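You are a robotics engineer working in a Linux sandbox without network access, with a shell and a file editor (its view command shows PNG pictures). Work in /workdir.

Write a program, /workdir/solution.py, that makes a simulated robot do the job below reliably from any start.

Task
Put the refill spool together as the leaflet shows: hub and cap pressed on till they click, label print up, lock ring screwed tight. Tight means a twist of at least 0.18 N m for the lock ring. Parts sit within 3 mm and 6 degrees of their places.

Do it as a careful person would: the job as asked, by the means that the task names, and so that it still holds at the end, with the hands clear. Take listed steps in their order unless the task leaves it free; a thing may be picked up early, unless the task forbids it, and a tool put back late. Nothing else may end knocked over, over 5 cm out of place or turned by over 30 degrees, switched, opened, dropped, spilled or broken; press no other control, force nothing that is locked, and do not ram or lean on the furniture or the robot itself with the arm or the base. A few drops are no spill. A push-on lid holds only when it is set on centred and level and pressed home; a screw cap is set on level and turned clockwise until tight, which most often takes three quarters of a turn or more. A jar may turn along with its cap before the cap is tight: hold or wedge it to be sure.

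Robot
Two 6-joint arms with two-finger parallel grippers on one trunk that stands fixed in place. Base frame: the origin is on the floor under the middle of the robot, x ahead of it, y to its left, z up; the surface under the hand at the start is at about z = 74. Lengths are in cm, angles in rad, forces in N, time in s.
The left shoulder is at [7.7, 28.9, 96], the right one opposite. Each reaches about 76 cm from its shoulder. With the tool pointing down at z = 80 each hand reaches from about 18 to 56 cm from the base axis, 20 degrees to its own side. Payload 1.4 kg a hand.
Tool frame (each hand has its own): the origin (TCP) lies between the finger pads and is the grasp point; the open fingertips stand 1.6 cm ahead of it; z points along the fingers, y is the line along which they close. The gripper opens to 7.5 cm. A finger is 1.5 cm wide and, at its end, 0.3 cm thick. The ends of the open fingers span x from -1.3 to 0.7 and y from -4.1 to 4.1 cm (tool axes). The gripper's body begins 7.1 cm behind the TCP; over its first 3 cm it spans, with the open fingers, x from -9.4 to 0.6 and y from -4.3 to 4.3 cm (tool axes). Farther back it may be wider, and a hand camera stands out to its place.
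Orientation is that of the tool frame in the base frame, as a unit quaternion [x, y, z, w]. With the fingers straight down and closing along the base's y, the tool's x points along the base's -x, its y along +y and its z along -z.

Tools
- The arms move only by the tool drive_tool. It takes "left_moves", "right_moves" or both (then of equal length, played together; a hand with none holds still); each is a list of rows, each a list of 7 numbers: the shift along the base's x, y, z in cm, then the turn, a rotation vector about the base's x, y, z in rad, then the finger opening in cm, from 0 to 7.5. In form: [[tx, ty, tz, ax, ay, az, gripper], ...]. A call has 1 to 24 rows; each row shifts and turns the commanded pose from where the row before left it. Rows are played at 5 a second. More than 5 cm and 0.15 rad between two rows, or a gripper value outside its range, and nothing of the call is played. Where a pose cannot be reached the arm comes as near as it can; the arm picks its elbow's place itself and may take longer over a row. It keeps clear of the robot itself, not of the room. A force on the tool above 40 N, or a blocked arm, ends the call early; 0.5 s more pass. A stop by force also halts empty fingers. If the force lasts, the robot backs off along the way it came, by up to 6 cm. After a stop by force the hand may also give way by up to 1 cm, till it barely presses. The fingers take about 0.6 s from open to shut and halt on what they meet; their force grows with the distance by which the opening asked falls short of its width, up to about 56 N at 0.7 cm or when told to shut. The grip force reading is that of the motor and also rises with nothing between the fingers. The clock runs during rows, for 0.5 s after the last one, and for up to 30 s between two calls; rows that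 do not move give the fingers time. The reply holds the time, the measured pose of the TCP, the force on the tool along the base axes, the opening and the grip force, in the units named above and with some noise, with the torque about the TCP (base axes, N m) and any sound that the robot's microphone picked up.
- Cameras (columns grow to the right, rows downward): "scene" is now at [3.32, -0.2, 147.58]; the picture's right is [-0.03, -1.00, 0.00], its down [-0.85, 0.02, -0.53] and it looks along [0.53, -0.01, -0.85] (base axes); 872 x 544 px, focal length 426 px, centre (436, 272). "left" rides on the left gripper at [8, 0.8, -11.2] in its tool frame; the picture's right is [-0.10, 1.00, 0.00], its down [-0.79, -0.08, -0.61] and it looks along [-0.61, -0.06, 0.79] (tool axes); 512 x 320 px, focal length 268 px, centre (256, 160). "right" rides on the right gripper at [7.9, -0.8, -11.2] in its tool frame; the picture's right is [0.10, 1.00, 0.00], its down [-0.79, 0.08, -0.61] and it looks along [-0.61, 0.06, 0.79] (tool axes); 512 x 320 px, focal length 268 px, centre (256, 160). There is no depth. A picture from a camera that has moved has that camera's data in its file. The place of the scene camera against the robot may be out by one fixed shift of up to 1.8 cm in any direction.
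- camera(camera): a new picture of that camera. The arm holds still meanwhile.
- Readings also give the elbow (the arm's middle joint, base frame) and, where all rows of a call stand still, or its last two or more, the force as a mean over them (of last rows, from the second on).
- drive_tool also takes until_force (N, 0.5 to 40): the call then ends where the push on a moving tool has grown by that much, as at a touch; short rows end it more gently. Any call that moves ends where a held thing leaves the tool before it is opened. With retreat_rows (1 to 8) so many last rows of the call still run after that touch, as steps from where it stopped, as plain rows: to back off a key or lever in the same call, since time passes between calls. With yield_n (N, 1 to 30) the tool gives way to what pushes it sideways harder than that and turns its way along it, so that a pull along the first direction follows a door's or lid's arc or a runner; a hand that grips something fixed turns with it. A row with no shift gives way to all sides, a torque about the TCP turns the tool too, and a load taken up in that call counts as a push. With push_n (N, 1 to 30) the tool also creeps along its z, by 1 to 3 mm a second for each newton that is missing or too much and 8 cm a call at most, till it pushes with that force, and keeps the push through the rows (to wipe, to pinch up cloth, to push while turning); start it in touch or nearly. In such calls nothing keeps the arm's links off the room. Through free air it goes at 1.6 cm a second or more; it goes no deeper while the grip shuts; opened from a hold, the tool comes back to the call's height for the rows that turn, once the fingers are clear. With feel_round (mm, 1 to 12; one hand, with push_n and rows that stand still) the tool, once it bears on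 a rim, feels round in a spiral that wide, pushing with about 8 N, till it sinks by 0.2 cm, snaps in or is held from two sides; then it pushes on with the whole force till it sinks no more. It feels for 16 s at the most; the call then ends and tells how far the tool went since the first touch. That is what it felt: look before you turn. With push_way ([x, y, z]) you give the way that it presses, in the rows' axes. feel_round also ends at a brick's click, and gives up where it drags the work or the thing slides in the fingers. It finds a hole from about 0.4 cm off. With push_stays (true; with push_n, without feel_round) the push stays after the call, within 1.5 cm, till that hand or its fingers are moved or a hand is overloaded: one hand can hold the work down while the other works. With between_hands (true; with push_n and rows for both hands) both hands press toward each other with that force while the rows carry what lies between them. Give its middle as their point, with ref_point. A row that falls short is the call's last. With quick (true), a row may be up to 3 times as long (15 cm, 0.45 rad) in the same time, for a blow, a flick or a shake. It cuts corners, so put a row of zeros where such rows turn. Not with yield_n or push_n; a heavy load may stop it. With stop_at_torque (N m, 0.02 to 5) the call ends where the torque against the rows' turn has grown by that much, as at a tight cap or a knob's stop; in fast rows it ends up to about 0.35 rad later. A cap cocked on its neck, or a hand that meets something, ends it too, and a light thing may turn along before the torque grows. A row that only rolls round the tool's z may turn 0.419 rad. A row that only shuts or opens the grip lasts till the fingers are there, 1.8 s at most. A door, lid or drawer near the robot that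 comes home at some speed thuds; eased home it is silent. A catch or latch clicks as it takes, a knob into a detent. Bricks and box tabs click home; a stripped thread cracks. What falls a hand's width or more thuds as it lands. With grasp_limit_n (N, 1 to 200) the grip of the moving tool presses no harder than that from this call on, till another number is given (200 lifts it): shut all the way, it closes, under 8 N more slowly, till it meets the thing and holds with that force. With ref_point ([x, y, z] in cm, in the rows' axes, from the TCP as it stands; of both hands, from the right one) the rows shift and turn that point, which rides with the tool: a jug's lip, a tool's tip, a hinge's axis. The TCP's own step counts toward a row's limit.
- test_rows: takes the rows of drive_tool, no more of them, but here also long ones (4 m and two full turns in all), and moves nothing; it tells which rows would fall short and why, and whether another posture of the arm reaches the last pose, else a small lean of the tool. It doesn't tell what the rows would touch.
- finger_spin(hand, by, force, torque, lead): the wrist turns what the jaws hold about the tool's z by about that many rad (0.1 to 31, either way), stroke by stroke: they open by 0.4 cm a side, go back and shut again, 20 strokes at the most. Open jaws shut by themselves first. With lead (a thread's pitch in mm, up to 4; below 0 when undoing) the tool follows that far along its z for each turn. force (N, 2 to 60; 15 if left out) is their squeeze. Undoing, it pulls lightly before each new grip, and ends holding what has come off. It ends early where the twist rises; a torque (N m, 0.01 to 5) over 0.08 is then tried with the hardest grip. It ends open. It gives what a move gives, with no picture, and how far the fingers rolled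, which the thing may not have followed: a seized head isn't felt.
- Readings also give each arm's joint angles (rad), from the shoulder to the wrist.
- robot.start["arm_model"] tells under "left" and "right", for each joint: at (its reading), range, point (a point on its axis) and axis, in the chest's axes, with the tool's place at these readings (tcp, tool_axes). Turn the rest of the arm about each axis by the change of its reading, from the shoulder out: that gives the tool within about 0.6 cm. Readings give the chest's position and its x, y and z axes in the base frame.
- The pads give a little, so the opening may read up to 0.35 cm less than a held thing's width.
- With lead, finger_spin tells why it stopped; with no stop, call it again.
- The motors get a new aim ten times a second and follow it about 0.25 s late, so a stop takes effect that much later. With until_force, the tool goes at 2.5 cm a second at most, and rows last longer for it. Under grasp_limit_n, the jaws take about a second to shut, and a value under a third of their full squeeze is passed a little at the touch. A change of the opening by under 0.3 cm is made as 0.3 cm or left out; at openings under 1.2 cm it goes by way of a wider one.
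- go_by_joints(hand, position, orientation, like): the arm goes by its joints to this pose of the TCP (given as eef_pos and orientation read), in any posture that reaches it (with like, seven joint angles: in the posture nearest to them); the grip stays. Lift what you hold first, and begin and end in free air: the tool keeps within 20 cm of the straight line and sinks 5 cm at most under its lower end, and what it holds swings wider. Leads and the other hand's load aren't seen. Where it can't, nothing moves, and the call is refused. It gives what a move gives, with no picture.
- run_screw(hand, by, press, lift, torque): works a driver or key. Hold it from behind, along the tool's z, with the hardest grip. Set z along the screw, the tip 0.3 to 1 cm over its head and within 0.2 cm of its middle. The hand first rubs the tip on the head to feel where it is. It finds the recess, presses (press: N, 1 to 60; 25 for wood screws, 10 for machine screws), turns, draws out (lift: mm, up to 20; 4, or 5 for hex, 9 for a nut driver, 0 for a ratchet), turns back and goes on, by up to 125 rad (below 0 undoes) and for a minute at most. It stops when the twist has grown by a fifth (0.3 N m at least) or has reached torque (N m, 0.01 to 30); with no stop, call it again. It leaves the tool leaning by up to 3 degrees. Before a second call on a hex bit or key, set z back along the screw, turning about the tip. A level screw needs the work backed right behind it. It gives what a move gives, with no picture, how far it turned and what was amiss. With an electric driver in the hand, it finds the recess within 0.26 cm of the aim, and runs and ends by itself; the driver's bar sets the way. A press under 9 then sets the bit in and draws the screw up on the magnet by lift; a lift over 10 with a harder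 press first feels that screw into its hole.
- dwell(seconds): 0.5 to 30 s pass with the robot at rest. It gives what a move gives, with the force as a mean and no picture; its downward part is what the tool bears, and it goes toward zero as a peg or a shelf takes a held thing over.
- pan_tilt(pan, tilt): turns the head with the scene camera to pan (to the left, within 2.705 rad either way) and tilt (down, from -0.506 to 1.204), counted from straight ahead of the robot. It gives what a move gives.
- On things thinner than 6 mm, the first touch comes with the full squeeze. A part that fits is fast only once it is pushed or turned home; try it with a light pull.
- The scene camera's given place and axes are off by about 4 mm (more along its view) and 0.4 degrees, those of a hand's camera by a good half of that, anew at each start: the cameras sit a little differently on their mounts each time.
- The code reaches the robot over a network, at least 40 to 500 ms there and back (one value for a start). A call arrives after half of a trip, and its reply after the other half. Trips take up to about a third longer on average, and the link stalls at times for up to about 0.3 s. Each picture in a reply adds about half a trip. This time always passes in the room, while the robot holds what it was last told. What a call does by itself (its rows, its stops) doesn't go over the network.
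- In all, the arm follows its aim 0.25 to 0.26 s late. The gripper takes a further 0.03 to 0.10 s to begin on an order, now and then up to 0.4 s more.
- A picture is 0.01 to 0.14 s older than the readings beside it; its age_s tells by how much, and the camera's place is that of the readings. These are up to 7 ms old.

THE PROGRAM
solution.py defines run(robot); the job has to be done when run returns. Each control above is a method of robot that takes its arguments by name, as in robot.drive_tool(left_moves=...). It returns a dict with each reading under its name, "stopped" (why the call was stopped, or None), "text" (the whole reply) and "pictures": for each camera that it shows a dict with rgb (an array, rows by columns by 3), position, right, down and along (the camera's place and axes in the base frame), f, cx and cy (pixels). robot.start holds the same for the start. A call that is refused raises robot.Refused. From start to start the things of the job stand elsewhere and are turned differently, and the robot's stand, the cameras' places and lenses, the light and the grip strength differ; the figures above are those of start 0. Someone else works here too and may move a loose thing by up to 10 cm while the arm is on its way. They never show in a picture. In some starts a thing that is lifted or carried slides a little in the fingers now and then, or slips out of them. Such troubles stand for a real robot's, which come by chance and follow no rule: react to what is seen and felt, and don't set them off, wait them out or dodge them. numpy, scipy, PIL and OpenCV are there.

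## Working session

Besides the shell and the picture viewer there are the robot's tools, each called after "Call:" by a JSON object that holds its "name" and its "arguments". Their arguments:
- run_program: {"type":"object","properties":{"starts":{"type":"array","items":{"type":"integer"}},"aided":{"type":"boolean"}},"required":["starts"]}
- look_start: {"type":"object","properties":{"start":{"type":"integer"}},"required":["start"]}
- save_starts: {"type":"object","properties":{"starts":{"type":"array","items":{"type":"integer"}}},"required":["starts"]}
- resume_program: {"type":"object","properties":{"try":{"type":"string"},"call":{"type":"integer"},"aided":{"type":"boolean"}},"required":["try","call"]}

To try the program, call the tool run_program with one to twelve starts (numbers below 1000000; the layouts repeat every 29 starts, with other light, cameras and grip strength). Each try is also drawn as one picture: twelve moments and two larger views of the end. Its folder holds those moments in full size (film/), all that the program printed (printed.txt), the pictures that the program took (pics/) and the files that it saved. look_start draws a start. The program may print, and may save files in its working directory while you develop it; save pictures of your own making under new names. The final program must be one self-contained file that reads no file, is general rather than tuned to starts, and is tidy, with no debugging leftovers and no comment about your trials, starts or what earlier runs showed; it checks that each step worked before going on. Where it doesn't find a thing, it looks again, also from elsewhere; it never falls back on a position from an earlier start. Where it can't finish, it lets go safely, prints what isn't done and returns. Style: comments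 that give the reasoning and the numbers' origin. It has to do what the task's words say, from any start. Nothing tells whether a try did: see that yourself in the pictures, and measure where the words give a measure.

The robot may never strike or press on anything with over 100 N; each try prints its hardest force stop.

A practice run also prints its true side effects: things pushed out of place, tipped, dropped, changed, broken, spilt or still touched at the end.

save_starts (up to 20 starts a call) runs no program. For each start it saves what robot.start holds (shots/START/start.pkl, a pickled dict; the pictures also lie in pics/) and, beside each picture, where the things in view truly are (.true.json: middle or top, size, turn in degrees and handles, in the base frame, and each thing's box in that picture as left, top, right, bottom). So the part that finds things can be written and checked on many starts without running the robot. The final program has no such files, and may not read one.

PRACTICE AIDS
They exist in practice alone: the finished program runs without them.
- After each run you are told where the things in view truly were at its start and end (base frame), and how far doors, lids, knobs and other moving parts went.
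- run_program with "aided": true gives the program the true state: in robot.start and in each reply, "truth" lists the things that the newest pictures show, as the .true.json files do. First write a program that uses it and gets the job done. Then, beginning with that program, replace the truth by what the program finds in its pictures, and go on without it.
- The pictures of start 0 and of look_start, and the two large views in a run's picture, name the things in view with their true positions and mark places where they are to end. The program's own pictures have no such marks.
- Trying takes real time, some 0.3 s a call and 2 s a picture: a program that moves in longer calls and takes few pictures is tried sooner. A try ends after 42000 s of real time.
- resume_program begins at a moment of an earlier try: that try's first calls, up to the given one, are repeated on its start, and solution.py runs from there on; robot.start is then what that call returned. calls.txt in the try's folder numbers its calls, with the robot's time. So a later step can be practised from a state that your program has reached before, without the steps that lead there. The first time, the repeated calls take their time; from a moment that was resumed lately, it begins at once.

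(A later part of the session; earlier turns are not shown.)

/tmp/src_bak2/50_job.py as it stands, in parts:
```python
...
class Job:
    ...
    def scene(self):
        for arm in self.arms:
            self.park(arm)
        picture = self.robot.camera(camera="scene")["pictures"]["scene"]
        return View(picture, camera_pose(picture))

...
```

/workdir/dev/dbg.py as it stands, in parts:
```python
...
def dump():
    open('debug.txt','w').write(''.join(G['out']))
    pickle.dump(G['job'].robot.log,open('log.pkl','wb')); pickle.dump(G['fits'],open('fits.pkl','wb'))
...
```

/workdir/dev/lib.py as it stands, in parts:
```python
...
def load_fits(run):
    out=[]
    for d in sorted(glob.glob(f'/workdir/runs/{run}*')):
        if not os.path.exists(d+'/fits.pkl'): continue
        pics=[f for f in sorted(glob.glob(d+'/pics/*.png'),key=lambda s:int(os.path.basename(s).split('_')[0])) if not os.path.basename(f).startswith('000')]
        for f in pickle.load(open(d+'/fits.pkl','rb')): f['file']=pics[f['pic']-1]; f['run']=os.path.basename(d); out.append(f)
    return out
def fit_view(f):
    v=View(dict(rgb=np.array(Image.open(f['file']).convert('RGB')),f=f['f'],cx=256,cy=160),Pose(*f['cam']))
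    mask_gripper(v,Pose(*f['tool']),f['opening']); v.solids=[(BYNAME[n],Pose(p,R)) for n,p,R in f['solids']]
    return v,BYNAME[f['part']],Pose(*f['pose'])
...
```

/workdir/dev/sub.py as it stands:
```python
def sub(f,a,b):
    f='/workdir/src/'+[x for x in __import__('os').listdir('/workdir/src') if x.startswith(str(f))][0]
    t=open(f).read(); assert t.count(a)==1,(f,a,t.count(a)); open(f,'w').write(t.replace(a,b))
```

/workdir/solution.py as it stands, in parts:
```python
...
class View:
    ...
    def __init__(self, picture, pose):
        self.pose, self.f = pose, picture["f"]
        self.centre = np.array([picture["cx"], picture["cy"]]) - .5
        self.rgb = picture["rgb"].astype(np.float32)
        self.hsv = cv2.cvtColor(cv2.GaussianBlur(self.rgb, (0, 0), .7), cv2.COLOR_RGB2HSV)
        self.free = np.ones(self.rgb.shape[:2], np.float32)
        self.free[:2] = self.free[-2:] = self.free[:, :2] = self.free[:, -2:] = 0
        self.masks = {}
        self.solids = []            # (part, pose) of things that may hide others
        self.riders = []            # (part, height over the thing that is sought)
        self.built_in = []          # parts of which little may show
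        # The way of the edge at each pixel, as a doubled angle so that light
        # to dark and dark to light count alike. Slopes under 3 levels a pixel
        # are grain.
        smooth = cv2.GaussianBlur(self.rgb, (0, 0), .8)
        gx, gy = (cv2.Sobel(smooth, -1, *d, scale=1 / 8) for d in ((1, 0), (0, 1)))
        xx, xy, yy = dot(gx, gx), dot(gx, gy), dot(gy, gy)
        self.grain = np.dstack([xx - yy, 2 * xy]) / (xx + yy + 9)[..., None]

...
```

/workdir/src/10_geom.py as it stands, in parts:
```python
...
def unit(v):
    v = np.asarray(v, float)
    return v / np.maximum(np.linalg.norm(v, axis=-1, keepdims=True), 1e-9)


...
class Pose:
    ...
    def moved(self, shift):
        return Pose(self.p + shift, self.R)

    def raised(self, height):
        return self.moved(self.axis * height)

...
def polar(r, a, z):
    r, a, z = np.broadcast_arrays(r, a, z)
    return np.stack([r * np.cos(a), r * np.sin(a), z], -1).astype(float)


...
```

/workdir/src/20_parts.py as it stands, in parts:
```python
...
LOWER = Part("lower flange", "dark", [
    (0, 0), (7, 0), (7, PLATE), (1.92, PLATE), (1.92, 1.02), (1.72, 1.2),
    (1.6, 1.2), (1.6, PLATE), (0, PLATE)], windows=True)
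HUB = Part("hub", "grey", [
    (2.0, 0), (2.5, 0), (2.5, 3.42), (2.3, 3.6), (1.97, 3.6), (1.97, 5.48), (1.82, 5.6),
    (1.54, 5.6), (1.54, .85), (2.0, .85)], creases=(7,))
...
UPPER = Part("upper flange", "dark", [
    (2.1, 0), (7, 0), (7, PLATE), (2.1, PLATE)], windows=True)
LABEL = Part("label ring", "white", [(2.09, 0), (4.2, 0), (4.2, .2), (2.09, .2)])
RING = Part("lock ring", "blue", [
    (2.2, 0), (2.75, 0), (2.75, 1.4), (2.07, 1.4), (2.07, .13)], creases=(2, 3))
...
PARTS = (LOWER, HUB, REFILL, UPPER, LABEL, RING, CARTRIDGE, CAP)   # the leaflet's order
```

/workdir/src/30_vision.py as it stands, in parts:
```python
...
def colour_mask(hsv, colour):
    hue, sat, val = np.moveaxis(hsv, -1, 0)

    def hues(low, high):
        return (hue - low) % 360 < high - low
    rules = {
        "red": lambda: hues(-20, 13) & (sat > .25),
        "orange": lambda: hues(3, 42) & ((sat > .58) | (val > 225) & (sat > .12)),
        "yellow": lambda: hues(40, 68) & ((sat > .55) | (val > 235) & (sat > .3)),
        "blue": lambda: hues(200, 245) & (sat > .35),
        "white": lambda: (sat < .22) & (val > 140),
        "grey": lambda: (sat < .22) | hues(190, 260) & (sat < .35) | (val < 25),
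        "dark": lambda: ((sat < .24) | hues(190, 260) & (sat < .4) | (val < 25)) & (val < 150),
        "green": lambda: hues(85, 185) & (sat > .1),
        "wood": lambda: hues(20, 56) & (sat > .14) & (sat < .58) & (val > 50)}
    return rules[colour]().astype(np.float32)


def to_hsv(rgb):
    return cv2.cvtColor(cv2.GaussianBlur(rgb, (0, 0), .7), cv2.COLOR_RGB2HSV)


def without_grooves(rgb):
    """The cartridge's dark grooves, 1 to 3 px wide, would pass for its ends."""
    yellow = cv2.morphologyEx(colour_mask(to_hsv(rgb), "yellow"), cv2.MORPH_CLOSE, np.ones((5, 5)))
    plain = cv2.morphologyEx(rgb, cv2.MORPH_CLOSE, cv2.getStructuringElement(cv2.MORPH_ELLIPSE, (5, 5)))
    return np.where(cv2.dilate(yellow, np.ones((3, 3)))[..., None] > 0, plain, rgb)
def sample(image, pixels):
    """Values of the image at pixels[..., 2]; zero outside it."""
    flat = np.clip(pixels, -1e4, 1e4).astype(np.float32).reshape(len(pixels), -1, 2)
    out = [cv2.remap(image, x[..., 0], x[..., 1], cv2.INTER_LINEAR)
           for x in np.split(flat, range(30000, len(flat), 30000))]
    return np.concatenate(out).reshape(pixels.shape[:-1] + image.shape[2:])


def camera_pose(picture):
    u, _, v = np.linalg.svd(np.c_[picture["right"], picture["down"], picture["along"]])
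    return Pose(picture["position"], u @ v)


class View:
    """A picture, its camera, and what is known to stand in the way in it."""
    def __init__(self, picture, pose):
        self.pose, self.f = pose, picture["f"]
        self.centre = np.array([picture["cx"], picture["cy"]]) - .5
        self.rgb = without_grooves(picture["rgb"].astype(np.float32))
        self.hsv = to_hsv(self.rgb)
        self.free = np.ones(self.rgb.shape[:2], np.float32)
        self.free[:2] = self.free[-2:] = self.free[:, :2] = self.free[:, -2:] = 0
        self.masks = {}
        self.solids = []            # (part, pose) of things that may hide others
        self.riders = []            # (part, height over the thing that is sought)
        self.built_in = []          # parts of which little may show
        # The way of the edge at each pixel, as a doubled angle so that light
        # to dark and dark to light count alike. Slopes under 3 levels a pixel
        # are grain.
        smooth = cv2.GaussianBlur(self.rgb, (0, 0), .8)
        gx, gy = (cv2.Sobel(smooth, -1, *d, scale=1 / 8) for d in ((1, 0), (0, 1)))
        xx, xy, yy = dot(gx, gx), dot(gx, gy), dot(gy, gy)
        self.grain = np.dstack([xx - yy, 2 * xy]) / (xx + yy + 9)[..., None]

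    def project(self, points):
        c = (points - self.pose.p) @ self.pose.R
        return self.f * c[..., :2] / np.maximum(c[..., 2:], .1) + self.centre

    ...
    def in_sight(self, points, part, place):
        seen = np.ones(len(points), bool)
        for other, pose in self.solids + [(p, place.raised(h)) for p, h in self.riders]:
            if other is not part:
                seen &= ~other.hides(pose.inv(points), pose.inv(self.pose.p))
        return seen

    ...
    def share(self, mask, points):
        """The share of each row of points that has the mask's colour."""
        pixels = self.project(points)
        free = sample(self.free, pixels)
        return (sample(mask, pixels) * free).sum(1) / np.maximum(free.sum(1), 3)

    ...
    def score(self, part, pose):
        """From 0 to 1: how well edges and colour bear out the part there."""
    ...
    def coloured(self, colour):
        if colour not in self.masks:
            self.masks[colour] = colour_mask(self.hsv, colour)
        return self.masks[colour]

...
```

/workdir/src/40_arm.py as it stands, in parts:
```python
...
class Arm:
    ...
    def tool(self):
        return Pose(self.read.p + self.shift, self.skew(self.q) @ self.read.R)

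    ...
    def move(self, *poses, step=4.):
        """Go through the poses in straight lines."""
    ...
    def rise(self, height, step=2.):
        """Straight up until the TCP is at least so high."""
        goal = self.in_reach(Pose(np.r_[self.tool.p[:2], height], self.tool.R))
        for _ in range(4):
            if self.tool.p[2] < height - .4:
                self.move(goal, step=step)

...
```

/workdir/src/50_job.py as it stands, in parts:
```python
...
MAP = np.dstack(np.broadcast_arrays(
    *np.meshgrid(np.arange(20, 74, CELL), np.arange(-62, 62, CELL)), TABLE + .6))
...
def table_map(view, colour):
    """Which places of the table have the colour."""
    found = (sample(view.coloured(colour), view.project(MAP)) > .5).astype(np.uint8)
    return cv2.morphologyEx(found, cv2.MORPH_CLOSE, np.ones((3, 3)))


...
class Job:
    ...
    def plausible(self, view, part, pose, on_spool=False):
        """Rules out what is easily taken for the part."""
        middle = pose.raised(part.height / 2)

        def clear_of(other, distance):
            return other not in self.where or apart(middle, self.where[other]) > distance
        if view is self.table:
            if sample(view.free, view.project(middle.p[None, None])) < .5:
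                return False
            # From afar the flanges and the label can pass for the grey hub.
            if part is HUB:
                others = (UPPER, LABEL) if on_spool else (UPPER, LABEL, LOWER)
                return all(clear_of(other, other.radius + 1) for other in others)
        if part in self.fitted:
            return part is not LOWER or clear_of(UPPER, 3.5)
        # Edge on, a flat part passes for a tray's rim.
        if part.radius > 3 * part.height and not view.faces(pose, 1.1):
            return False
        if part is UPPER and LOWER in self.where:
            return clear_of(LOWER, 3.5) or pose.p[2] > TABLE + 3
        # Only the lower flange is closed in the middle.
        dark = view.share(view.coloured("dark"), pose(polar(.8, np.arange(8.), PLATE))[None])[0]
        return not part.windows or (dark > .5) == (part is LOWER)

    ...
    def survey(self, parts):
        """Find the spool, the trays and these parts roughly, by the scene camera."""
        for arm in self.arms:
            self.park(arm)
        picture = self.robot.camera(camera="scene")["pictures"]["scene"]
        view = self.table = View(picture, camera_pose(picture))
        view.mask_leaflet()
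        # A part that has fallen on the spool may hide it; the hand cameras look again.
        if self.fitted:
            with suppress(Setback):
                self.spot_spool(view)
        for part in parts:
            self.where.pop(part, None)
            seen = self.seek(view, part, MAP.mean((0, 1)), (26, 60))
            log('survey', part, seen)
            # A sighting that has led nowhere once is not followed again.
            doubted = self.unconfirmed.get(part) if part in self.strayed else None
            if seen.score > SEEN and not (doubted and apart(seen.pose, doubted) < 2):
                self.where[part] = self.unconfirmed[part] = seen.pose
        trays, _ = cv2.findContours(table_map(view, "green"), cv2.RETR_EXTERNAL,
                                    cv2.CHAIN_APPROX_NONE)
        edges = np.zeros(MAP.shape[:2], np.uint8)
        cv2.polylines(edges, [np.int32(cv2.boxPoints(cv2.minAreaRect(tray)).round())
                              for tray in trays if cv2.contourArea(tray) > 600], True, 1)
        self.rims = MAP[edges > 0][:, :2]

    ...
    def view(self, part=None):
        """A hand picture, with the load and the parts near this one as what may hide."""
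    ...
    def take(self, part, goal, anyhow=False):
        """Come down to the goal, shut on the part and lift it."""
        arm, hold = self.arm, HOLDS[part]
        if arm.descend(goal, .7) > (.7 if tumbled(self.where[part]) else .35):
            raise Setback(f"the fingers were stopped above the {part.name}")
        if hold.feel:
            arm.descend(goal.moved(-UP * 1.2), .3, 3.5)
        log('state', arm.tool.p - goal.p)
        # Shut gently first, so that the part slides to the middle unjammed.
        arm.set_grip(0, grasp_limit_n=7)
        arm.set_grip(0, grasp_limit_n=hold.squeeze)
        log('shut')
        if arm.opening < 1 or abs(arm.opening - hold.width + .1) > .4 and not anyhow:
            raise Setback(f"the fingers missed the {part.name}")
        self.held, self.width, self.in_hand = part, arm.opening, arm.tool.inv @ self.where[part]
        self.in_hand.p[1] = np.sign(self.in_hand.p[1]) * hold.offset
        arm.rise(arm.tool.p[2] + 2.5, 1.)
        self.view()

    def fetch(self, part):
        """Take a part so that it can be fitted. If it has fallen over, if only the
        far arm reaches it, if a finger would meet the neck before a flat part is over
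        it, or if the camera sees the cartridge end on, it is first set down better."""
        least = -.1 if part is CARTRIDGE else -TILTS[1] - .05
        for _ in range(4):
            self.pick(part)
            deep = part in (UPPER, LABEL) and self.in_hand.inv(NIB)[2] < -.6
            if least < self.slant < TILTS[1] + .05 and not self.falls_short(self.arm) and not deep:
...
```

View /tmp/z.png

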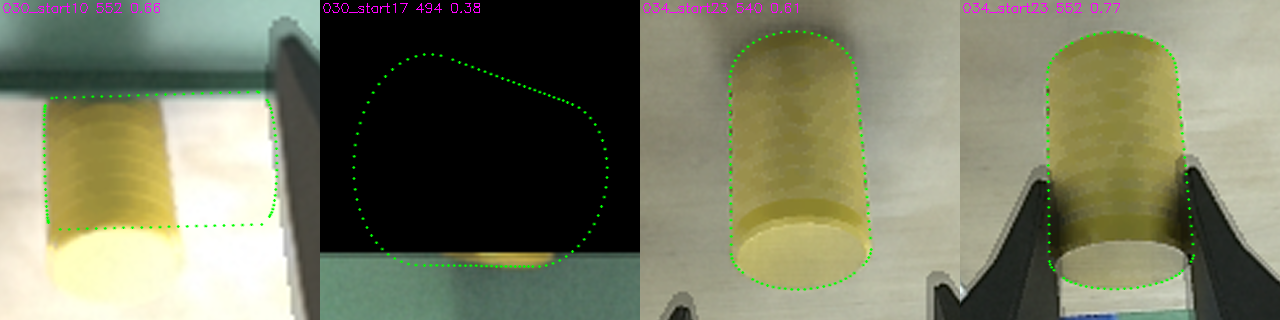

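```bash
cd /workdir && python3 - <<'EOF'
exec(open('dev/sub.py').read())
sub(30,'''        self.rgb = without_grooves(picture["rgb"].astype(np.float32))
        self.hsv = to_hsv(self.rgb)
        self.free = np.ones(self.rgb.shape[:2], np.float32)
        self.free[:2] = self.free[-2:] = self.free[:, :2] = self.free[:, -2:] = 0
        self.masks = {}
''','''        rgb = picture["rgb"].astype(np.float32)
        self.hsv = cv2.cvtColor(cv2.GaussianBlur(rgb, (0, 0), .7), cv2.COLOR_RGB2HSV)
        self.masks = {}
        self.rgb = without_grooves(rgb, self.coloured("yellow"))
        self.free = np.ones(rgb.shape[:2], np.float32)
        self.free[:2] = self.free[-2:] = self.free[:, :2] = self.free[:, -2:] = 0
''')
sub(30,'''def to_hsv(rgb):
    return cv2.cvtColor(cv2.GaussianBlur(rgb, (0, 0), .7), cv2.COLOR_RGB2HSV)


def without_grooves(rgb):
    """The cartridge's dark grooves, 1 to 3 px wide, would pass for its ends."""
    yellow = cv2.morphologyEx(colour_mask(to_hsv(rgb), "yellow"), cv2.MORPH_CLOSE, np.ones((5, 5)))
''','''def without_grooves(rgb, yellow):
    """The cartridge's dark grooves, 1 to 3 px wide, would pass for its ends."""
    yellow = cv2.morphologyEx(yellow, cv2.MORPH_CLOSE, np.ones((5, 5)))
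''')
EOF
python3 dev/cart2.py x > /tmp/a.txt 2>&1 &
cd /workdir; grep -n "SETBACK\|DROP\|aside\|grasp\|STEP" runs/041_start66/debug.txt | cut -c1-200 | tail -30; grep -n "" runs/041_start66/debug.txt | sed -n '/DROP label/,$p' | cut -c1-220; wait; cat /tmp/a.txt
```

```text
59:146 l STEP refill true [52.5 39.9 74.4] t0
62:158 l grasp [ 0.2  0.  -1. ]
66:166 l SETBACK the left arm was stopped: stopped in row 3 (left hand): the held thing left the tool; the commanded pose is now the measured one
71:183 l grasp [0.94 0.   1.  ]
75:193 l SETBACK the left arm was stopped: stopped in row 9 (left hand): the held thing left the tool; the commanded pose is now the measured one
80:209 l grasp [-0.48  0.   -1.  ]
96:243 l STEP upper  true [ 54.6 -22.1  76.2] t0
99:255 r grasp [-0.06  0.   -1.  ]
103:273 r DROP upper  true [41.9 -6.8 73.2] t21 0.77
104:273 r SETBACK test drop
109:290 r grasp [-0.9  -0.35 -1.  ]
113:309 r aside -0.0 True
118:333 r grasp [-1.62  0.   -1.  ]
122:344 r SETBACK the right arm was stopped: stopped in row 6 (right hand): the held thing left the tool; the commanded pose is now the measured one
127:359 r grasp [ 0.63  0.07 -1.  ]
130:371 r SETBACK the right arm was stopped: stopped in row 4 (right hand): the held thing left the tool; the commanded pose is now the measured one
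135:389 r grasp [1.39 0.   1.  ]
152:420 r STEP label  true [ 44.6 -34.5  76.2] t0
155:429 r grasp [-0.08  0.   -1.  ]
159:446 r DROP label  true [ 36.7 -10.   73.6] t13 0.82
160:446 r SETBACK test drop
165:461 r grasp [ 0.63  0.   -1.  ]
166:465 r SETBACK the fingers were stopped above the label ring
171:483 r grasp [-0.88  0.   -1.  ]
177:498 r SETBACK the upper flange is not in sight
184:530 r grasp [-1.54  0.   -1.  ]
190:544 r SETBACK the upper flange is not in sight
197:578 r grasp [ 1.36  0.   -1.  ]
203:592 r SETBACK the upper flange is not in sight
204:594 r SETBACK the right arm was stopped: stopped in row 6 (right hand): the held thing left the tool; the commanded pose is now the measured one
159:446 r DROP label  true [ 36.7 -10.   73.6] t13 0.82
160:446 r SETBACK test drop
161:453 r spot upper  true [34.3  0.  78.2] t0 s0.88 [34.29 -1.34 77.47] lean[0.24 0.1 ]
162:453 r survey label  true [ 36.7 -10.   73.6] t13 s0.81 [ 35.86 -10.91  76.02] lean[ 0.21 -0.14]
163:456 r spot label  true [ 36.7 -10.   73.6] t13 s0.98 [ 36.79 -11.79  74.41] lean[  0.27 -12.57]
164:459 r spot label  true [ 36.7 -10.   73.6] t13 s0.95 [ 36.77 -11.72  74.27] lean[ -0.78 -13.04]
165:461 r grasp [ 0.63  0.   -1.  ]
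166:465 r SETBACK the fingers were stopped above the label ring
167:474 r spot upper  true [34.3  0.  78.2] t0 s0.88 [34.33 -1.35 77.39] lean[0.14 0.08]
168:474 r survey label  true [ 36.7 -10.   73.6] t13 s0.82 [ 35.87 -10.93  75.96] lean[ 0.31 -0.08]
169:477 r spot label  true [ 36.7 -10.   73.6] t13 s0.95 [ 36.77 -11.73  74.39] lean[  0.94 -13.31]
170:481 r spot label  true [ 36.7 -10.   73.6] t13 s0.93 [ 36.82 -11.73  74.38] lean[  0.8  -13.01]
171:483 r grasp [-0.88  0.   -1.  ]
172:490 r state [ 0.07 -0.02 -0.52] p[ 34.28 -13.84  75.12] F[-2.  -1.4  4.5] Tz -0.02 op 3.23 gf 0.8 
173:492 r shut p[ 34.49 -13.65  75.08] F[-1.5 -1.3  3. ] Tz -0.03 op 2.05 gf 18.9 
174:494 r load label  true [ 36.9 -10.   75.7] t12 s0.78 [ 37.06 -11.65  76.49] lean[  1.54 -11.67] [ 0.04 -0.02  0.18]
175:498 r load label  true [29.5  5.1 82. ] t1 s0.94 [29.41  3.86 81.97] lean[-0.41  0.22] [-0.   -0.01  0.08]
176:498 r spot upper  true [34.2  0.4 77.5] t16 s0.30 [35.75 -0.23 77.68] lean[-0.4   0.09]
177:498 r SETBACK the upper flange is not in sight
178:503 r load label  true [ 33.6 -48.2  76.8] t1 s0.95 [ 33.44 -51.57  76.14] lean[ 0.91 -0.52] [-0.01  0.01  0.03]
179:514 r spot label  true [ 33.2 -48.   74. ] t0 s0.93 [ 32.93 -51.46  73.31] lean[1.1  0.46]
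180:520 r spot upper  true [34.2  0.4 77.5] t16 s0.74 [34.73 -0.95 77.6 ] lean[-0.28  0.7 ]
181:520 r survey label  true [ 33.2 -48.   74. ] t0 s0.99 [ 32.4  -48.41  75.27] lean[ 0.59 -1.17]
182:523 r spot label  true [ 33.2 -48.   74. ] t0 s0.97 [ 32.76 -51.28  73.23] lean[ 0.91 -1.06]
183:528 r spot label  true [ 33.2 -48.   74. ] t0 s0.96 [ 32.76 -51.48  73.1 ] lean[1.01 0.26]
184:530 r grasp [-1.54  0.   -1.  ]
185:534 r state [ 0.09 -0.05 -0.07] p[ 29.71 -51.61  74.62] F[-0.9  0.2  5.1] Tz 0.01 op 3.45 gf 0.0 
186:536 r shut p[ 29.36 -51.59  74.64] F[-0.8  0.8  5.2] Tz 0.0 op 2.12 gf 18.4 
187:539 r load label  true [ 33.1 -48.2  76.4] t0 s0.94 [ 32.63 -51.68  75.63] lean[1.08 0.11] [-0.07 -0.03  0.03]
188:544 r load label  true [30.5  5.6 82. ] t1 s0.94 [30.12  4.41 82.  ] lean[-0.19  0.77] [-0.04 -0.01  0.04]
189:544 r spot upper  true [34.2  0.4 77.5] t16 s0.36 [33.91 -0.67 79.47] lean[0.11 0.15]
190:544 r SETBACK the upper flange is not in sight
191:549 r load label  true [ 45.3 -48.   76.7] t1 s0.93 [ 45.26 -51.01  75.96] lean[ 1.07 -0.91] [-0.    0.    0.01]
192:563 r spot label  true [ 45.1 -48.   74. ] t0 s0.95 [ 44.92 -51.06  73.19] lean[0.79 0.3 ]
193:569 r spot upper  true [34.2  0.4 77.5] t16 s0.73 [34.19 -0.83 78.75] lean[-0.23  0.92]
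194:569 r survey label  true [ 45.1 -48.   74. ] t0 s0.99 [ 44.05 -48.25  75.33] lean[ 0.82 -1.19]
195:572 r spot label  true [ 45.1 -48.   74. ] t0 s0.97 [ 45.14 -50.84  73.45] lean[ 0.77 -0.35]
196:576 r spot label  true [ 45.1 -48.   74. ] t0 s0.94 [ 45.24 -50.78  73.51] lean[0.51 0.7 ]
197:578 r grasp [ 1.36  0.   -1.  ]
198:582 r state [ 0.01 -0.01 -0.17] p[ 48.33 -51.45  74.93] F[-2.7  1.5  4.4] Tz 0.01 op 3.25 gf 0.2 
199:584 r shut p[ 48.2  -51.57  74.92] F[-0.7  0.5  5. ] Tz 0.01 op 2.1 gf 17.3 
200:587 r load label  true [ 45.2 -48.   76.3] t0 s0.91 [ 45.32 -50.91  76.  ] lean[0.16 0.53] [ 0.09 -0.03  0.08]
201:592 r load label  true [29.4  5.7 83.3] t1 s0.92 [29.17  4.33 83.23] lean[ 1.21 -1.2 ] [ 0.07 -0.01  0.03]
202:592 r spot upper  true [34.2  0.4 77.5] t16 s0.42 [33.98 -0.83 79.17] lean[-0.06  0.11]
203:592 r SETBACK the upper flange is not in sight
204:594 r SETBACK the right arm was stopped: stopped in row 6 (right hand): the held thing left the tool; the commanded pose is now the measured one
x spot up 41 score [0.66 0.85 0.93] err [0.4 0.7] bad 1
x spot lying 98 score [0.38 0.86 0.91] err [1.5 3.4] bad 1
x spot lean 1 score [0.94 0.94 0.94] err [11.7 11.7] bad 0
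x load up 108 score [0.77 0.81 0.87] err [0.7 3.3] bad 2
x load lying 33 score [0.5  0.79 0.89] err [ 2.7 16.4] bad 5
x load lean 25 score [0.14 0.22 0.58] err [ 5.6 30.5] bad 11
```

```bash
cd /workdir && grep -n "" runs/038_start39/debug.txt | sed -n '/DROP lock/,/STEP desicc/p' | cut -c1-200 | head -60
```

```text
156:411 r DROP lock r true [ 39.2 -10.5  73.8] t162 0.7
157:411 r SETBACK test drop
158:418 r spot upper  true [36.8  2.2 78.2] t0 s0.84 [34.85  2.19 77.19] lean[0.71 0.01]
159:418 r survey lock r true [ 39.2 -10.5  73.8] t162 s0.89 [ 37.17 -10.47  74.02] lean[-0.2   0.09]
160:421 r spot lock r true [ 39.2 -10.5  73.8] t162 s0.92 [ 37.28 -11.17  74.04] lean[-7.06 15.29]
161:425 r spot lock r true [ 39.2 -10.5  73.8] t162 s0.94 [ 37.13 -10.84  74.17] lean[-8.16 15.97]
162:429 r spot lock r true [ 39.2 -10.5  73.8] t162 s0.93 [ 36.94 -10.82  74.09] lean[-7.47 15.59]
163:431 r grasp [ 1.04 -0.14 -1.  ]
164:435 r SETBACK the fingers were stopped above the lock ring
165:444 r spot upper  true [36.8  2.4 78.2] t0 s0.76 [34.93  2.34 77.08] lean[0.44 0.01]
166:444 r survey lock r true [ 39.2 -10.5  73.8] t162 s0.89 [ 37.17 -10.46  74.03] lean[-0.2   0.09]
167:447 r spot lock r true [ 39.2 -10.5  73.8] t162 s0.93 [ 37.29 -11.15  73.97] lean[-7.53 15.  ]
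168:451 r spot lock r true [ 39.2 -10.5  73.8] t162 s0.94 [ 37.16 -10.89  74.16] lean[-7.87 15.86]
169:454 r spot lock r true [ 39.2 -10.5  73.8] t162 s0.93 [ 36.96 -10.79  74.1 ] lean[-7.7  15.67]
170:457 r grasp [ 1.04 -0.14 -1.  ]
171:460 r SETBACK the fingers were stopped above the lock ring
172:469 r spot upper  true [36.7  2.6 78.2] t0 s0.76 [34.78  2.54 77.09] lean[0.39 0.05]
173:469 r survey lock r true [ 39.2 -10.5  73.8] t162 s0.90 [ 37.15 -10.45  74.06] lean[-0.24  0.12]
174:472 r spot lock r true [ 39.2 -10.5  73.8] t162 s0.93 [ 37.3  -11.16  73.99] lean[-7.38 15.03]
175:476 r spot lock r true [ 39.2 -10.5  73.8] t162 s0.94 [ 37.26 -11.09  74.13] lean[-8.06 15.19]
176:479 r spot lock r true [ 39.2 -10.5  73.8] t162 s0.94 [ 37.33 -11.24  74.19] lean[-8.   15.01]
177:482 r grasp [-0.21  0.21 -1.  ]
178:486 r state [0.03 0.02 0.08] p[ 37.01 -10.59  76.56] F[-2.  -1.2  1.1] Tz 0.01 op 6.76 gf 0.1 
179:488 r shut p[ 37.16 -10.53  76.55] F[-0.6  0.5  2.1] Tz -0.01 op 5.33 gf 46.9 
180:490 r load lock r true [ 39.4 -10.4  76.1] t162 s0.92 [ 37.47 -11.14  76.55] lean[-8.15 15.15] [0.08 0.02 0.05]
181:494 r load lock r true [36.9  2.3 82.3] t179 s0.86 [34.5   2.31 81.71] lean[ 0.3  -0.02] [0.04 0.   0.01]
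182:494 r spot upper  true [36.7  2.6 78.2] t0 s0.77 [34.2   2.57 77.74] lean[0.19 0.04]
183:494 r neck hub true [36.6  2.5 74.4] t0 s0.08 [34.28  2.56 73.94] lean[ 0.01 -0.  ]
184:498 r load lock r true [36.4  2.4 81.3] t179 s0.86 [34.02  2.5  80.88] lean[0.67 0.62] [ 0.04 -0.   -0.04]
185:498 r spot upper  true [36.7  2.6 78.2] t0 s0.77 [34.26  2.66 77.85] lean[-0.03 -0.  ]
186:498 r neck hub true [36.6  2.5 74.4] t0 s0.13 [34.22  2.59 74.05] lean[-0.01 -0.01]
187:504 r load lock r true [36.6  2.7 81. ] t179 s0.82 [34.22  2.73 80.48] lean[0.5  0.27] [ 0.01 -0.   -0.  ]
188:504 r spot upper  true [36.7  2.6 78.2] t0 s0.78 [34.26  2.58 77.76] lean[0.06 0.08]
189:504 r neck hub true [36.6  2.5 74.4] t0 s0.03 [34.37  2.59 73.96] lean[0. 0.]
190:507 r aim lock r believed [-0.01  0.06  1.54] true [-0.1  0.2  1.6] err 0.17 lean [0.74 0.71] t179
191:512 r state 0.43 p[34.46  2.85 82.  ] F[-2.6 -3.1  5. ] Tz -0.01 op 5.37 gf 10.6 
192:513 r state p[34.44  2.88 81.99] F[-1.3 -1.4  6.8] Tz 0.02 op 5.37 gf 11.3 
193:520 r spot upper  true [36.7  2.6 78.2] t0 s0.78 [34.43  2.49 77.85] lean[0.08 0.01]
194:520 r neck hub true [36.6  2.5 74.4] t0 s0.51 [34.37  2.33 74.04] lean[ 0. -0.]
195:520 r inspect lock r true [36.3  1.  79.3] t166 s0.36 [34.31  2.47 79.12] lean[-0.6   2.53] [-0.12 -0.03 -0.22]
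196:520 r SETBACK the lock ring has not come to sit on its place
197:527 r spot upper  true [36.7  2.6 78.2] t0 s0.72 [34.72  2.53 77.22] lean[ 0.56 -0.04]
198:527 r survey lock r true [36.3  1.  79.3] t166 s0.88 [34.98  0.94 77.62] lean[-0.14 -0.15]
199:530 l spot upper  true [36.7  2.6 78.2] t0 s0.84 [33.99  1.7  78.04] lean[-0.19  0.25]
200:530 l neck hub true [36.6  2.5 74.4] t0 s0.27 [33.98  1.66 74.25] lean[0.   0.01]
201:530 l inspect lock r true [36.3  1.  79.3] t166 s0.22 [34.08  1.65 79.62] lean[-0.27 -2.05] [ 0.08 -0.05  0.08]
202:534 l spot lock r true [36.3  1.  79.3] t166 s0.89 [33.47 -0.06 79.5 ] lean[ -0.25 -13.49]
203:537 l spot lock r true [36.3  1.  79.3] t166 s0.87 [33.2  -0.05 79.97] lean[ -1.37 -15.76]
204:541 l grasp [-1.26  0.   -1.  ]
205:544 l state [ 0.03 -0.08  0.01] p[33.05 -0.43 82.47] F[0.3 0.1 0.1] Tz 0.01 op 6.79 gf 0.1 
206:546 l shut p[33.05 -0.37 82.28] F[-1.   1.8 -0.9] Tz 0.01 op 5.33 gf 49.7 
207:548 l load lock r true [36.5  0.8 81.5] t166 s0.85 [33.33 -0.27 82.2 ] lean[ -1.14 -15.26] [-0.03 -0.03  0.12]
208:551 l load lock r true [37.4  3.6 81.9] t179 s0.78 [34.71  2.61 82.  ] lean[-0.4   1.31] [0.   0.01 0.06]
209:551 l spot upper  true [36.7  2.6 78.2] t0 s0.78 [33.99  1.58 78.42] lean[-0.02  0.39]
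210:551 l neck hub true [36.6  2.5 74.4] t0 s0.30 [34.05  1.42 74.62] lean[ 0.   -0.01]
211:553 l load lock r true [37.   2.5 81.6] t179 s0.82 [34.11  1.36 81.74] lean[-0.39  1.24] [ 0.06 -0.   -0.05]
212:553 l spot upper  true [36.7  2.6 78.2] t0 s0.76 [33.74  1.38 78.38] lean[0.03 0.23]
213:553 l neck hub true [36.6  2.5 74.4] t0 s0.46 [33.82  1.24 74.59] lean[ 0.01 -0.01]
214:558 l load lock r true [36.6  2.5 80.7] t180 s0.82 [33.66  1.42 80.82] lean[ 0.54 -0.21] [ 0.05  0.   -0.05]
215:558 l spot upper  true [36.7  2.6 78.2] t0 s0.89 [33.75  1.39 78.35] lean[-0.11  0.28]
```

```bash
cd /workdir && grep -n "SETBACK\|DROP\|aside\|STEP\|HEARD" runs/041_start62/debug.txt | cut -c1-160; python3 - <<'EOF'
import pickle,numpy as np
L=pickle.load(open('/workdir/runs/041_start62/log.pkl','rb')); last=None
for n,(name,k,r) in enumerate(L):
    for t in r.get('truth') or []:
        if t['name']=='lower flange':
            c=np.array(t['centre'])
            if last is None or np.linalg.norm(c-last)>1.5: print(n+1,name,c,t['tilt']); last=c
EOF
```

```text
1:  0 l STEP
17: 25 l STEP lower  true [50.5  4.2 74. ] t0
27: 64 l STEP hub true [42.9 36.6 74.4] t0
34: 92 r SETBACK the hub cannot be taken where it lies
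43:123 l DROP hub true [36.9 35.2 74.4] t0 0.54
44:123 l SETBACK test drop
62:170 HEARD snap
67:177 l STEP refill true [55.9 36.7 74.4] t0
74:198 l DROP refill true [41.5 34.3 74.3] t7 0.63
75:198 l SETBACK test drop
96:253 l STEP upper  true [ 56.7 -29.4  76.2] t0
103:276 r aside -0.02 False
111:320 l SETBACK the left arm was stopped: stopped in row 1 (left hand): the held thing left the tool; the commanded pose is now the measured one
120:360 l DROP upper  true [33.2 26.5 73.6] t19 0.87
121:360 l SETBACK test drop
143:416 l STEP label  true [ 45.  -40.   76.2] t0
150:437 r aside -0.01 False
159:486 l DROP label  true [34.1 26.3 74. ] t0 0.88
160:486 l SETBACK test drop
182:538 l STEP lock r true [ 40.2 -10.5  74. ] t0
189:562 l DROP lock r true [36.3 17.9 74. ] t0 0.57
190:562 l SETBACK test drop
232:684 HEARD pop
237:704 HEARD snap
275:860 l STEP desicc true [53.1 27.2 74.4] t0
282:885 l DROP desicc true [45.3 30.3 73.8] t90 0.2
283:885 l SETBACK test drop
292:909 l aside -1.17 False
293:911 l SETBACK the left arm was stopped: stopped in row 7 (left hand): the held thing left the tool; the commanded pose is now the measured one
318:973 l STEP cap true [ 63.3 -11.7  74. ] t0
325:991 r aside 0.54 False
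327:999 r SETBACK the right arm was stopped: stopped in row 1 (right hand): the held thing left the tool; the commanded pose is now the measured one
336:1026 l DROP cap true [23.7  6.6 74. ] t180 0.19
337:1026 l SETBACK test drop
346:1051 l aside -2.47 False
370:1121 HEARD snap
1 drive_tool [50.5  4.2 74.6] 0
48 drive_tool [50.7  4.3 76.5] 1
50 drive_tool [50.7  4.3 78.6] 1
51 drive_tool [32.8 36.6 79.7] 1
52 drive_tool [32.4 37.  77.1] 1
57 drive_tool [32.6 37.  75.4] 1
740 drive_tool [33.3 39.2 74.6] 0
```

```bash
cd /workdir && ls runs/041_start62/pics | grep scene | head; sed -n 1,27p runs/041_start62/debug.txt | cut -c1-160; cp $(ls runs/041_start62/pics/*scene.png | sed -n 2p) /tmp/z.png
```

```text
000_scene.json
000_scene.png
006_scene.json
006_scene.png
1060_scene.json
1060_scene.png
1087_scene.json
1087_scene.png
121_scene.json
121_scene.png
  0 l STEP
  5 l survey lower  true [50.5  4.2 74. ] t0 s0.90 [50.97  4.76 73.93] lean[ 0.09 -0.03]
  5 l survey hub true [43.3 30.9 74.4] t0 s0.67 [38.8 -9.4 74.1] lean[ 0.19 -0.04]
  5 l survey refill true [55.9 36.7 74.4] t0 s0.92 [56.62 37.51 74.25] lean[-0.16 -0.45]
  5 l survey upper  true [ 56.7 -29.4  76.2] t0 s0.75 [ 57.07 -28.87  76.1 ] lean[ 0.3 -0.2]
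  5 l survey label  true [ 45.  -40.   76.2] t0 s0.99 [ 45.41 -39.51  76.08] lean[ 0.1 -0.2]
  5 l survey lock r true [ 40.2 -10.5  74. ] t0 s0.93 [40.65 -9.94 73.93] lean[ 0.17 -0.1 ]
  5 l survey desicc true [53.  27.1 74.4] t0 s0.81 [53.93 28.   74.  ] lean[-0.1  -0.11]
  5 l survey cap true [ 63.3 -11.7  74. ] t0 s0.89 [ 63.55 -11.25  74.15] lean[-0.07  0.02]
  8 r calib lower  true [50.5  4.2 74. ] t0 s0.84 [50.6   3.91 73.63] lean[1.06 1.38]
 13 r calib lower  true [50.5  4.2 74. ] t0 s0.85 [50.82  3.96 74.05] lean[-0.15 -0.22]
 13 r zeros [ 1.45 -0.69  0.91] [ 0.17  0.67 -0.04]
 20 l calib lower  true [50.5  4.2 74. ] t0 s0.85 [50.34  3.55 74.03] lean[0.64 2.27]
 25 l calib lower  true [50.5  4.2 74. ] t0 s0.84 [51.05  4.29 73.97] lean[ 0.28 -0.39]
 25 l zeros [ 2.07 -0.3  -2.96] [ 0.34  0.79 -0.01]
SNAP 25
 25 l STEP lower  true [50.5  4.2 74. ] t0
 30 l spot lower  true [50.5  4.2 74. ] t0 s0.87 [50.58  4.89 73.97] lean[-0.23  0.11]
 33 l spot lower  true [50.5  4.2 74. ] t0 s0.86 [50.49  4.9  73.96] lean[-0.02  0.02]
 38 l grasp [-2.03  0.   -1.  ]
 44 l state [ 0.11 -0.08  0.03] p[50.6   4.82 75.99] F[ 0.2 -0.8  4.7] Tz 0.0 op 6.0 gf 0.1 
 46 l shut p[50.78  4.84 75.94] F[-4.3  1.7  3.1] Tz -0.04 op 3.78 gf 55.2 
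 49 l load lower  true [50.7  4.3 75.8] t1 s0.83 [50.78  4.96 76.01] lean[ 0.17 -0.21] [0.17 0.02 0.04]
 53 l load lower  true [32.4 37.  76.4] t1 s0.81 [32.85 37.99 76.47] lean[ 0.41 -0.24] [0.07 0.   0.01]
 64 l spot lower  true [32.4 36.9 74. ] t0 s0.82 [32.73 37.97 73.96] lean[ 0.43 -0.65]
SNAP 64
 64 l STEP hub true [42.9 36.6 74.4] t0
```

View /tmp/z.png

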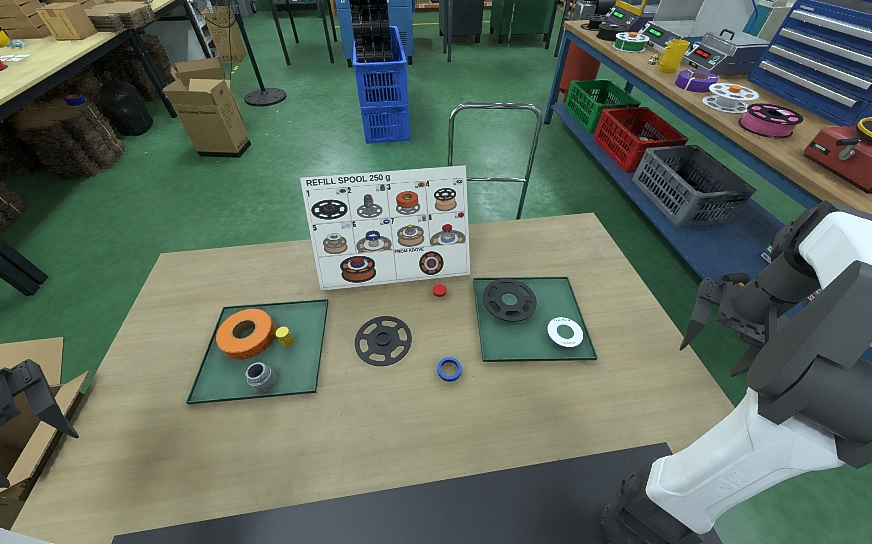

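```bash
cd /workdir && cat dev/surveys.py; cat > dev/wood.py <<'EOF'
exec(open('/workdir/dev/lib.py').read())
rows=[]
for d in sorted(glob.glob('runs/03[4-9]*')+glob.glob('runs/041*')+glob.glob('runs/030*')):
    P=sorted(glob.glob(d+'/pics/*scene.png'),key=lambda s:int(os.path.basename(s).split('_')[0]))
    if len(P)<2 or d[5:8] in('035','036'): continue
    f=P[1]; pic=json.load(open(f[:-4]+'.json')); pic['rgb']=np.array(Image.open(f).convert('RGB'))
    v=View(pic,camera_pose(pic)); m=table_map(v,'wood')
    zone=(MAP[...,0]>27)&(MAP[...,0]<40)&(abs(MAP[...,1])<25)
    h=sample(v.hsv,v.project(MAP))[zone]
    rows.append((m[zone].mean(),d,np.percentile(h,[5,50,95],axis=0).T.round(2).tolist(),f))
rows.sort()
for r in rows[:14]+rows[-2:]: print(round(r[0],2),*r[1:3])
pickle.dump([r[3] for r in rows],open('/tmp/scenes.pkl','wb')); print(len(rows))
EOF
python3 dev/wood.py
```

```text
import glob,re,sys,numpy as np
for d in sorted(glob.glob(f'/workdir/runs/{sys.argv[1]}*')):
    try: L=open(d+'/debug.txt').read().split('\n')
    except: continue
    for l in L:
        m=re.match(r' *(\d+) . survey (.*?) true \[(.*?)\] t(\d+) s([\d.]+) \[(.*?)\] lean\[(.*?)\]',l)
        if m:
            t=np.array(m[3].split(),float); p=np.array(m[6].split(),float); e=np.linalg.norm((t-p)[:2])
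            if e>5.2 or float(m[5])<.55: print(d[-11:],m[1],m[2],t,'t'+m[4],'s'+m[5],p)
0.59 runs/041_start62 [[54.26, 56.56, 59.02], [0.16, 0.19, 0.21], [141.68, 158.88, 164.18]]
0.63 runs/038_start53 [[41.17, 52.86, 129.48], [0.21, 0.27, 0.32], [163.34, 253.8, 254.9]]
0.86 runs/038_start36 [[33.21, 34.57, 125.66], [0.24, 0.4, 0.44], [82.67, 190.89, 230.47]]
0.9 runs/039_start108 [[37.59, 39.45, 145.09], [0.28, 0.3, 0.33], [84.3, 160.1, 168.92]]
0.9 runs/041_start61 [[38.33, 40.43, 154.48], [0.24, 0.27, 0.31], [100.65, 161.92, 170.08]]
0.91 runs/037_start18 [[38.04, 39.31, 138.52], [0.27, 0.31, 0.34], [100.58, 187.86, 202.88]]
0.91 runs/037_start9 [[41.97, 43.59, 149.22], [0.26, 0.28, 0.3], [86.8, 149.08, 154.28]]
0.91 runs/030_start18 [[38.07, 39.32, 138.52], [0.27, 0.31, 0.34], [100.57, 187.81, 202.82]]
0.91 runs/038_start39 [[42.93, 44.26, 148.02], [0.27, 0.29, 0.31], [106.57, 170.72, 177.93]]
0.91 runs/034_start22 [[39.38, 40.62, 139.29], [0.29, 0.33, 0.36], [108.18, 175.51, 186.7]]
0.92 runs/039_start102 [[37.68, 39.23, 136.83], [0.24, 0.32, 0.35], [108.34, 196.81, 206.41]]
0.93 runs/039_start106 [[37.79, 39.0, 129.32], [0.28, 0.31, 0.34], [114.78, 175.15, 181.52]]
0.93 runs/038_start50 [[37.6, 39.26, 137.36], [0.27, 0.3, 0.33], [100.2, 179.26, 189.44]]
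0.93 runs/039_start109 [[44.46, 46.44, 141.14], [0.27, 0.29, 0.31], [89.78, 148.44, 158.02]]
1.0 runs/037_start1 [[37.43, 38.38, 39.44], [0.36, 0.38, 0.39], [183.7, 196.7, 209.28]]
1.0 runs/041_start59 [[34.95, 36.38, 37.53], [0.35, 0.36, 0.38], [132.47, 169.85, 193.06]]
67
```

```bash
cd /workdir && python3 - <<'EOF'
exec(open('dev/sub.py').read())
sub(30,'"wood": lambda: hues(20, 56) & (sat > .14) & (sat < .58) & (val > 50)}','"wood": lambda: hues(20, 72) & (sat > .11) & (sat < .58) & (val > 50)}')
sub(50,'''            # From afar the flanges and the label can pass for the grey hub.
            if part is HUB:
                others = (UPPER, LABEL) if on_spool else (UPPER, LABEL, LOWER)
''','''            # From afar the other parts with a hole can pass for the grey hub.
            if part is HUB:
                others = (UPPER, LABEL, RING) + (() if on_spool else (LOWER,))
''')
sub(50,'''        for part in parts:
            self.where.pop(part, None)
''','''        for part in sorted(parts, key=lambda part: part is HUB):
            self.where.pop(part, None)
''')
sub(50,'''        self.in_hand.p[1] = np.sign(self.in_hand.p[1]) * hold.offset
        arm.rise(arm.tool.p[2] + 2.5, 1.)
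        self.view()
''','''        self.in_hand.p[1] = np.sign(self.in_hand.p[1]) * hold.offset
        clear = arm.tool.p[2] + 2.5
        # What has slid in under the upper flange would lever that up.
        if UPPER in self.fitted:
            off = self.where[part].p - self.where[UPPER].p
            under = UPPER.radius + part.radius + .8 - np.hypot(*off[:2])
            if under > 0 and off[2] < -1:
                arm.rise(clear - 1, .7)
                arm.move(arm.tool.moved(unit(off * [1, 1, 0]) * (under + .5)), step=.7)
        arm.rise(clear, 1.)
        self.view()
''')
EOF
python3 dev/wood.py | head -5
cat > dev/lab.py <<'EOF'
exec(open('/workdir/dev/lib.py').read())
R=[]
for r in ('034','037','038','041'):
    F=load_fits(r)
    for a,f in zip(F,F[1:]):
        if a['tag']=='load' and a['part']==RING.name and f['tag']=='spot' and f['part']==UPPER.name and f['n']==a['n']:
            v,part,pose=fit_view(f); v.built_in=PARTS[:5]
            v.solids+=[(HUB,pose.raised(-3.8))]
            L=pose.raised(.4); t=f['truth'].get(LABEL.name); u=f['truth'][UPPER.name]
            band=L(polar(3.5,np.arange(24)*np.pi/12,.2)); band=band[v.in_sight(band,LABEL,L)]
            R.append((v.score(LABEL,L),v.share(v.coloured('white'),band[None])[0],len(band),f['run'],f['n'],np.subtract(t['centre'],u['centre']).round(1)))
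R.sort(key=lambda r:r[0]); print(len(R))
for r in R[:25]: print(*[round(float(x),2) for x in r[:3]],*r[3:])
EOF
python3 dev/lab.py
```

```text
0.87 runs/038_start36 [[33.21, 34.57, 125.66], [0.24, 0.4, 0.44], [82.67, 190.89, 230.47]]
0.91 runs/041_start61 [[38.33, 40.43, 154.48], [0.24, 0.27, 0.31], [100.65, 161.92, 170.08]]
0.91 runs/039_start108 [[37.59, 39.45, 145.09], [0.28, 0.3, 0.33], [84.3, 160.1, 168.92]]
0.91 runs/037_start9 [[41.97, 43.59, 149.22], [0.26, 0.28, 0.3], [86.8, 149.08, 154.28]]
0.91 runs/030_start18 [[38.07, 39.32, 138.52], [0.27, 0.31, 0.34], [100.57, 187.81, 202.82]]
142
0.01 0.38 16.0 038_start39 800 [-0.8 -4.8  0.9]
0.03 0.27 22.0 038_start39 790 [-0.8 -4.8  0.9]
0.06 0.29 21.0 038_start39 794 [-0.8 -4.8  0.9]
0.07 0.38 14.0 038_start39 735 [-0.6 -4.   1.1]
0.09 0.28 14.0 038_start39 681 [-0.3 -2.9  1.3]
0.11 0.14 21.0 038_start39 608 [-0.2 -2.5  1.4]
0.11 0.15 20.0 038_start39 558 [-0.2 -2.4  1.4]
0.12 0.46 16.0 038_start39 498 [-0.3 -2.1  1.4]
0.13 0.36 13.0 038_start39 660 [-0.3 -2.7  1.3]
0.14 0.29 16.0 038_start39 656 [-0.3 -2.7  1.3]
0.14 0.25 14.0 038_start39 668 [-0.4 -2.9  1.5]
0.15 0.41 18.0 038_start39 504 [-0.3 -2.1  1.4]
0.16 0.38 14.0 038_start39 695 [-0.3 -3.2  1.3]
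0.17 0.25 21.0 038_start39 603 [-0.2 -2.5  1.3]
0.18 0.25 20.0 038_start39 553 [-0.2 -2.4  1.3]
0.18 0.4 14.0 038_start39 716 [-0.6 -3.9  1.2]
0.21 0.51 22.0 038_start39 494 [-0.3 -2.1  1.4]
0.25 0.31 19.0 038_start39 551 [-0.2 -2.4  1.3]
0.28 0.28 19.0 038_start39 601 [-0.2 -2.5  1.3]
0.49 0.62 15.0 037_start16 287 [0.  0.1 0.3]
0.56 0.65 15.0 038_start36 577 [ 0.  -0.2  0.3]
0.62 0.83 20.0 037_start4 327 [0.1 0.1 0.3]
0.64 0.81 20.0 037_start4 334 [0.1 0.1 0.3]
0.66 0.8 19.0 038_start36 572 [ 0.  -0.2  0.3]
0.68 0.75 20.0 038_start36 569 [ 0.  -0.2  0.3]
```

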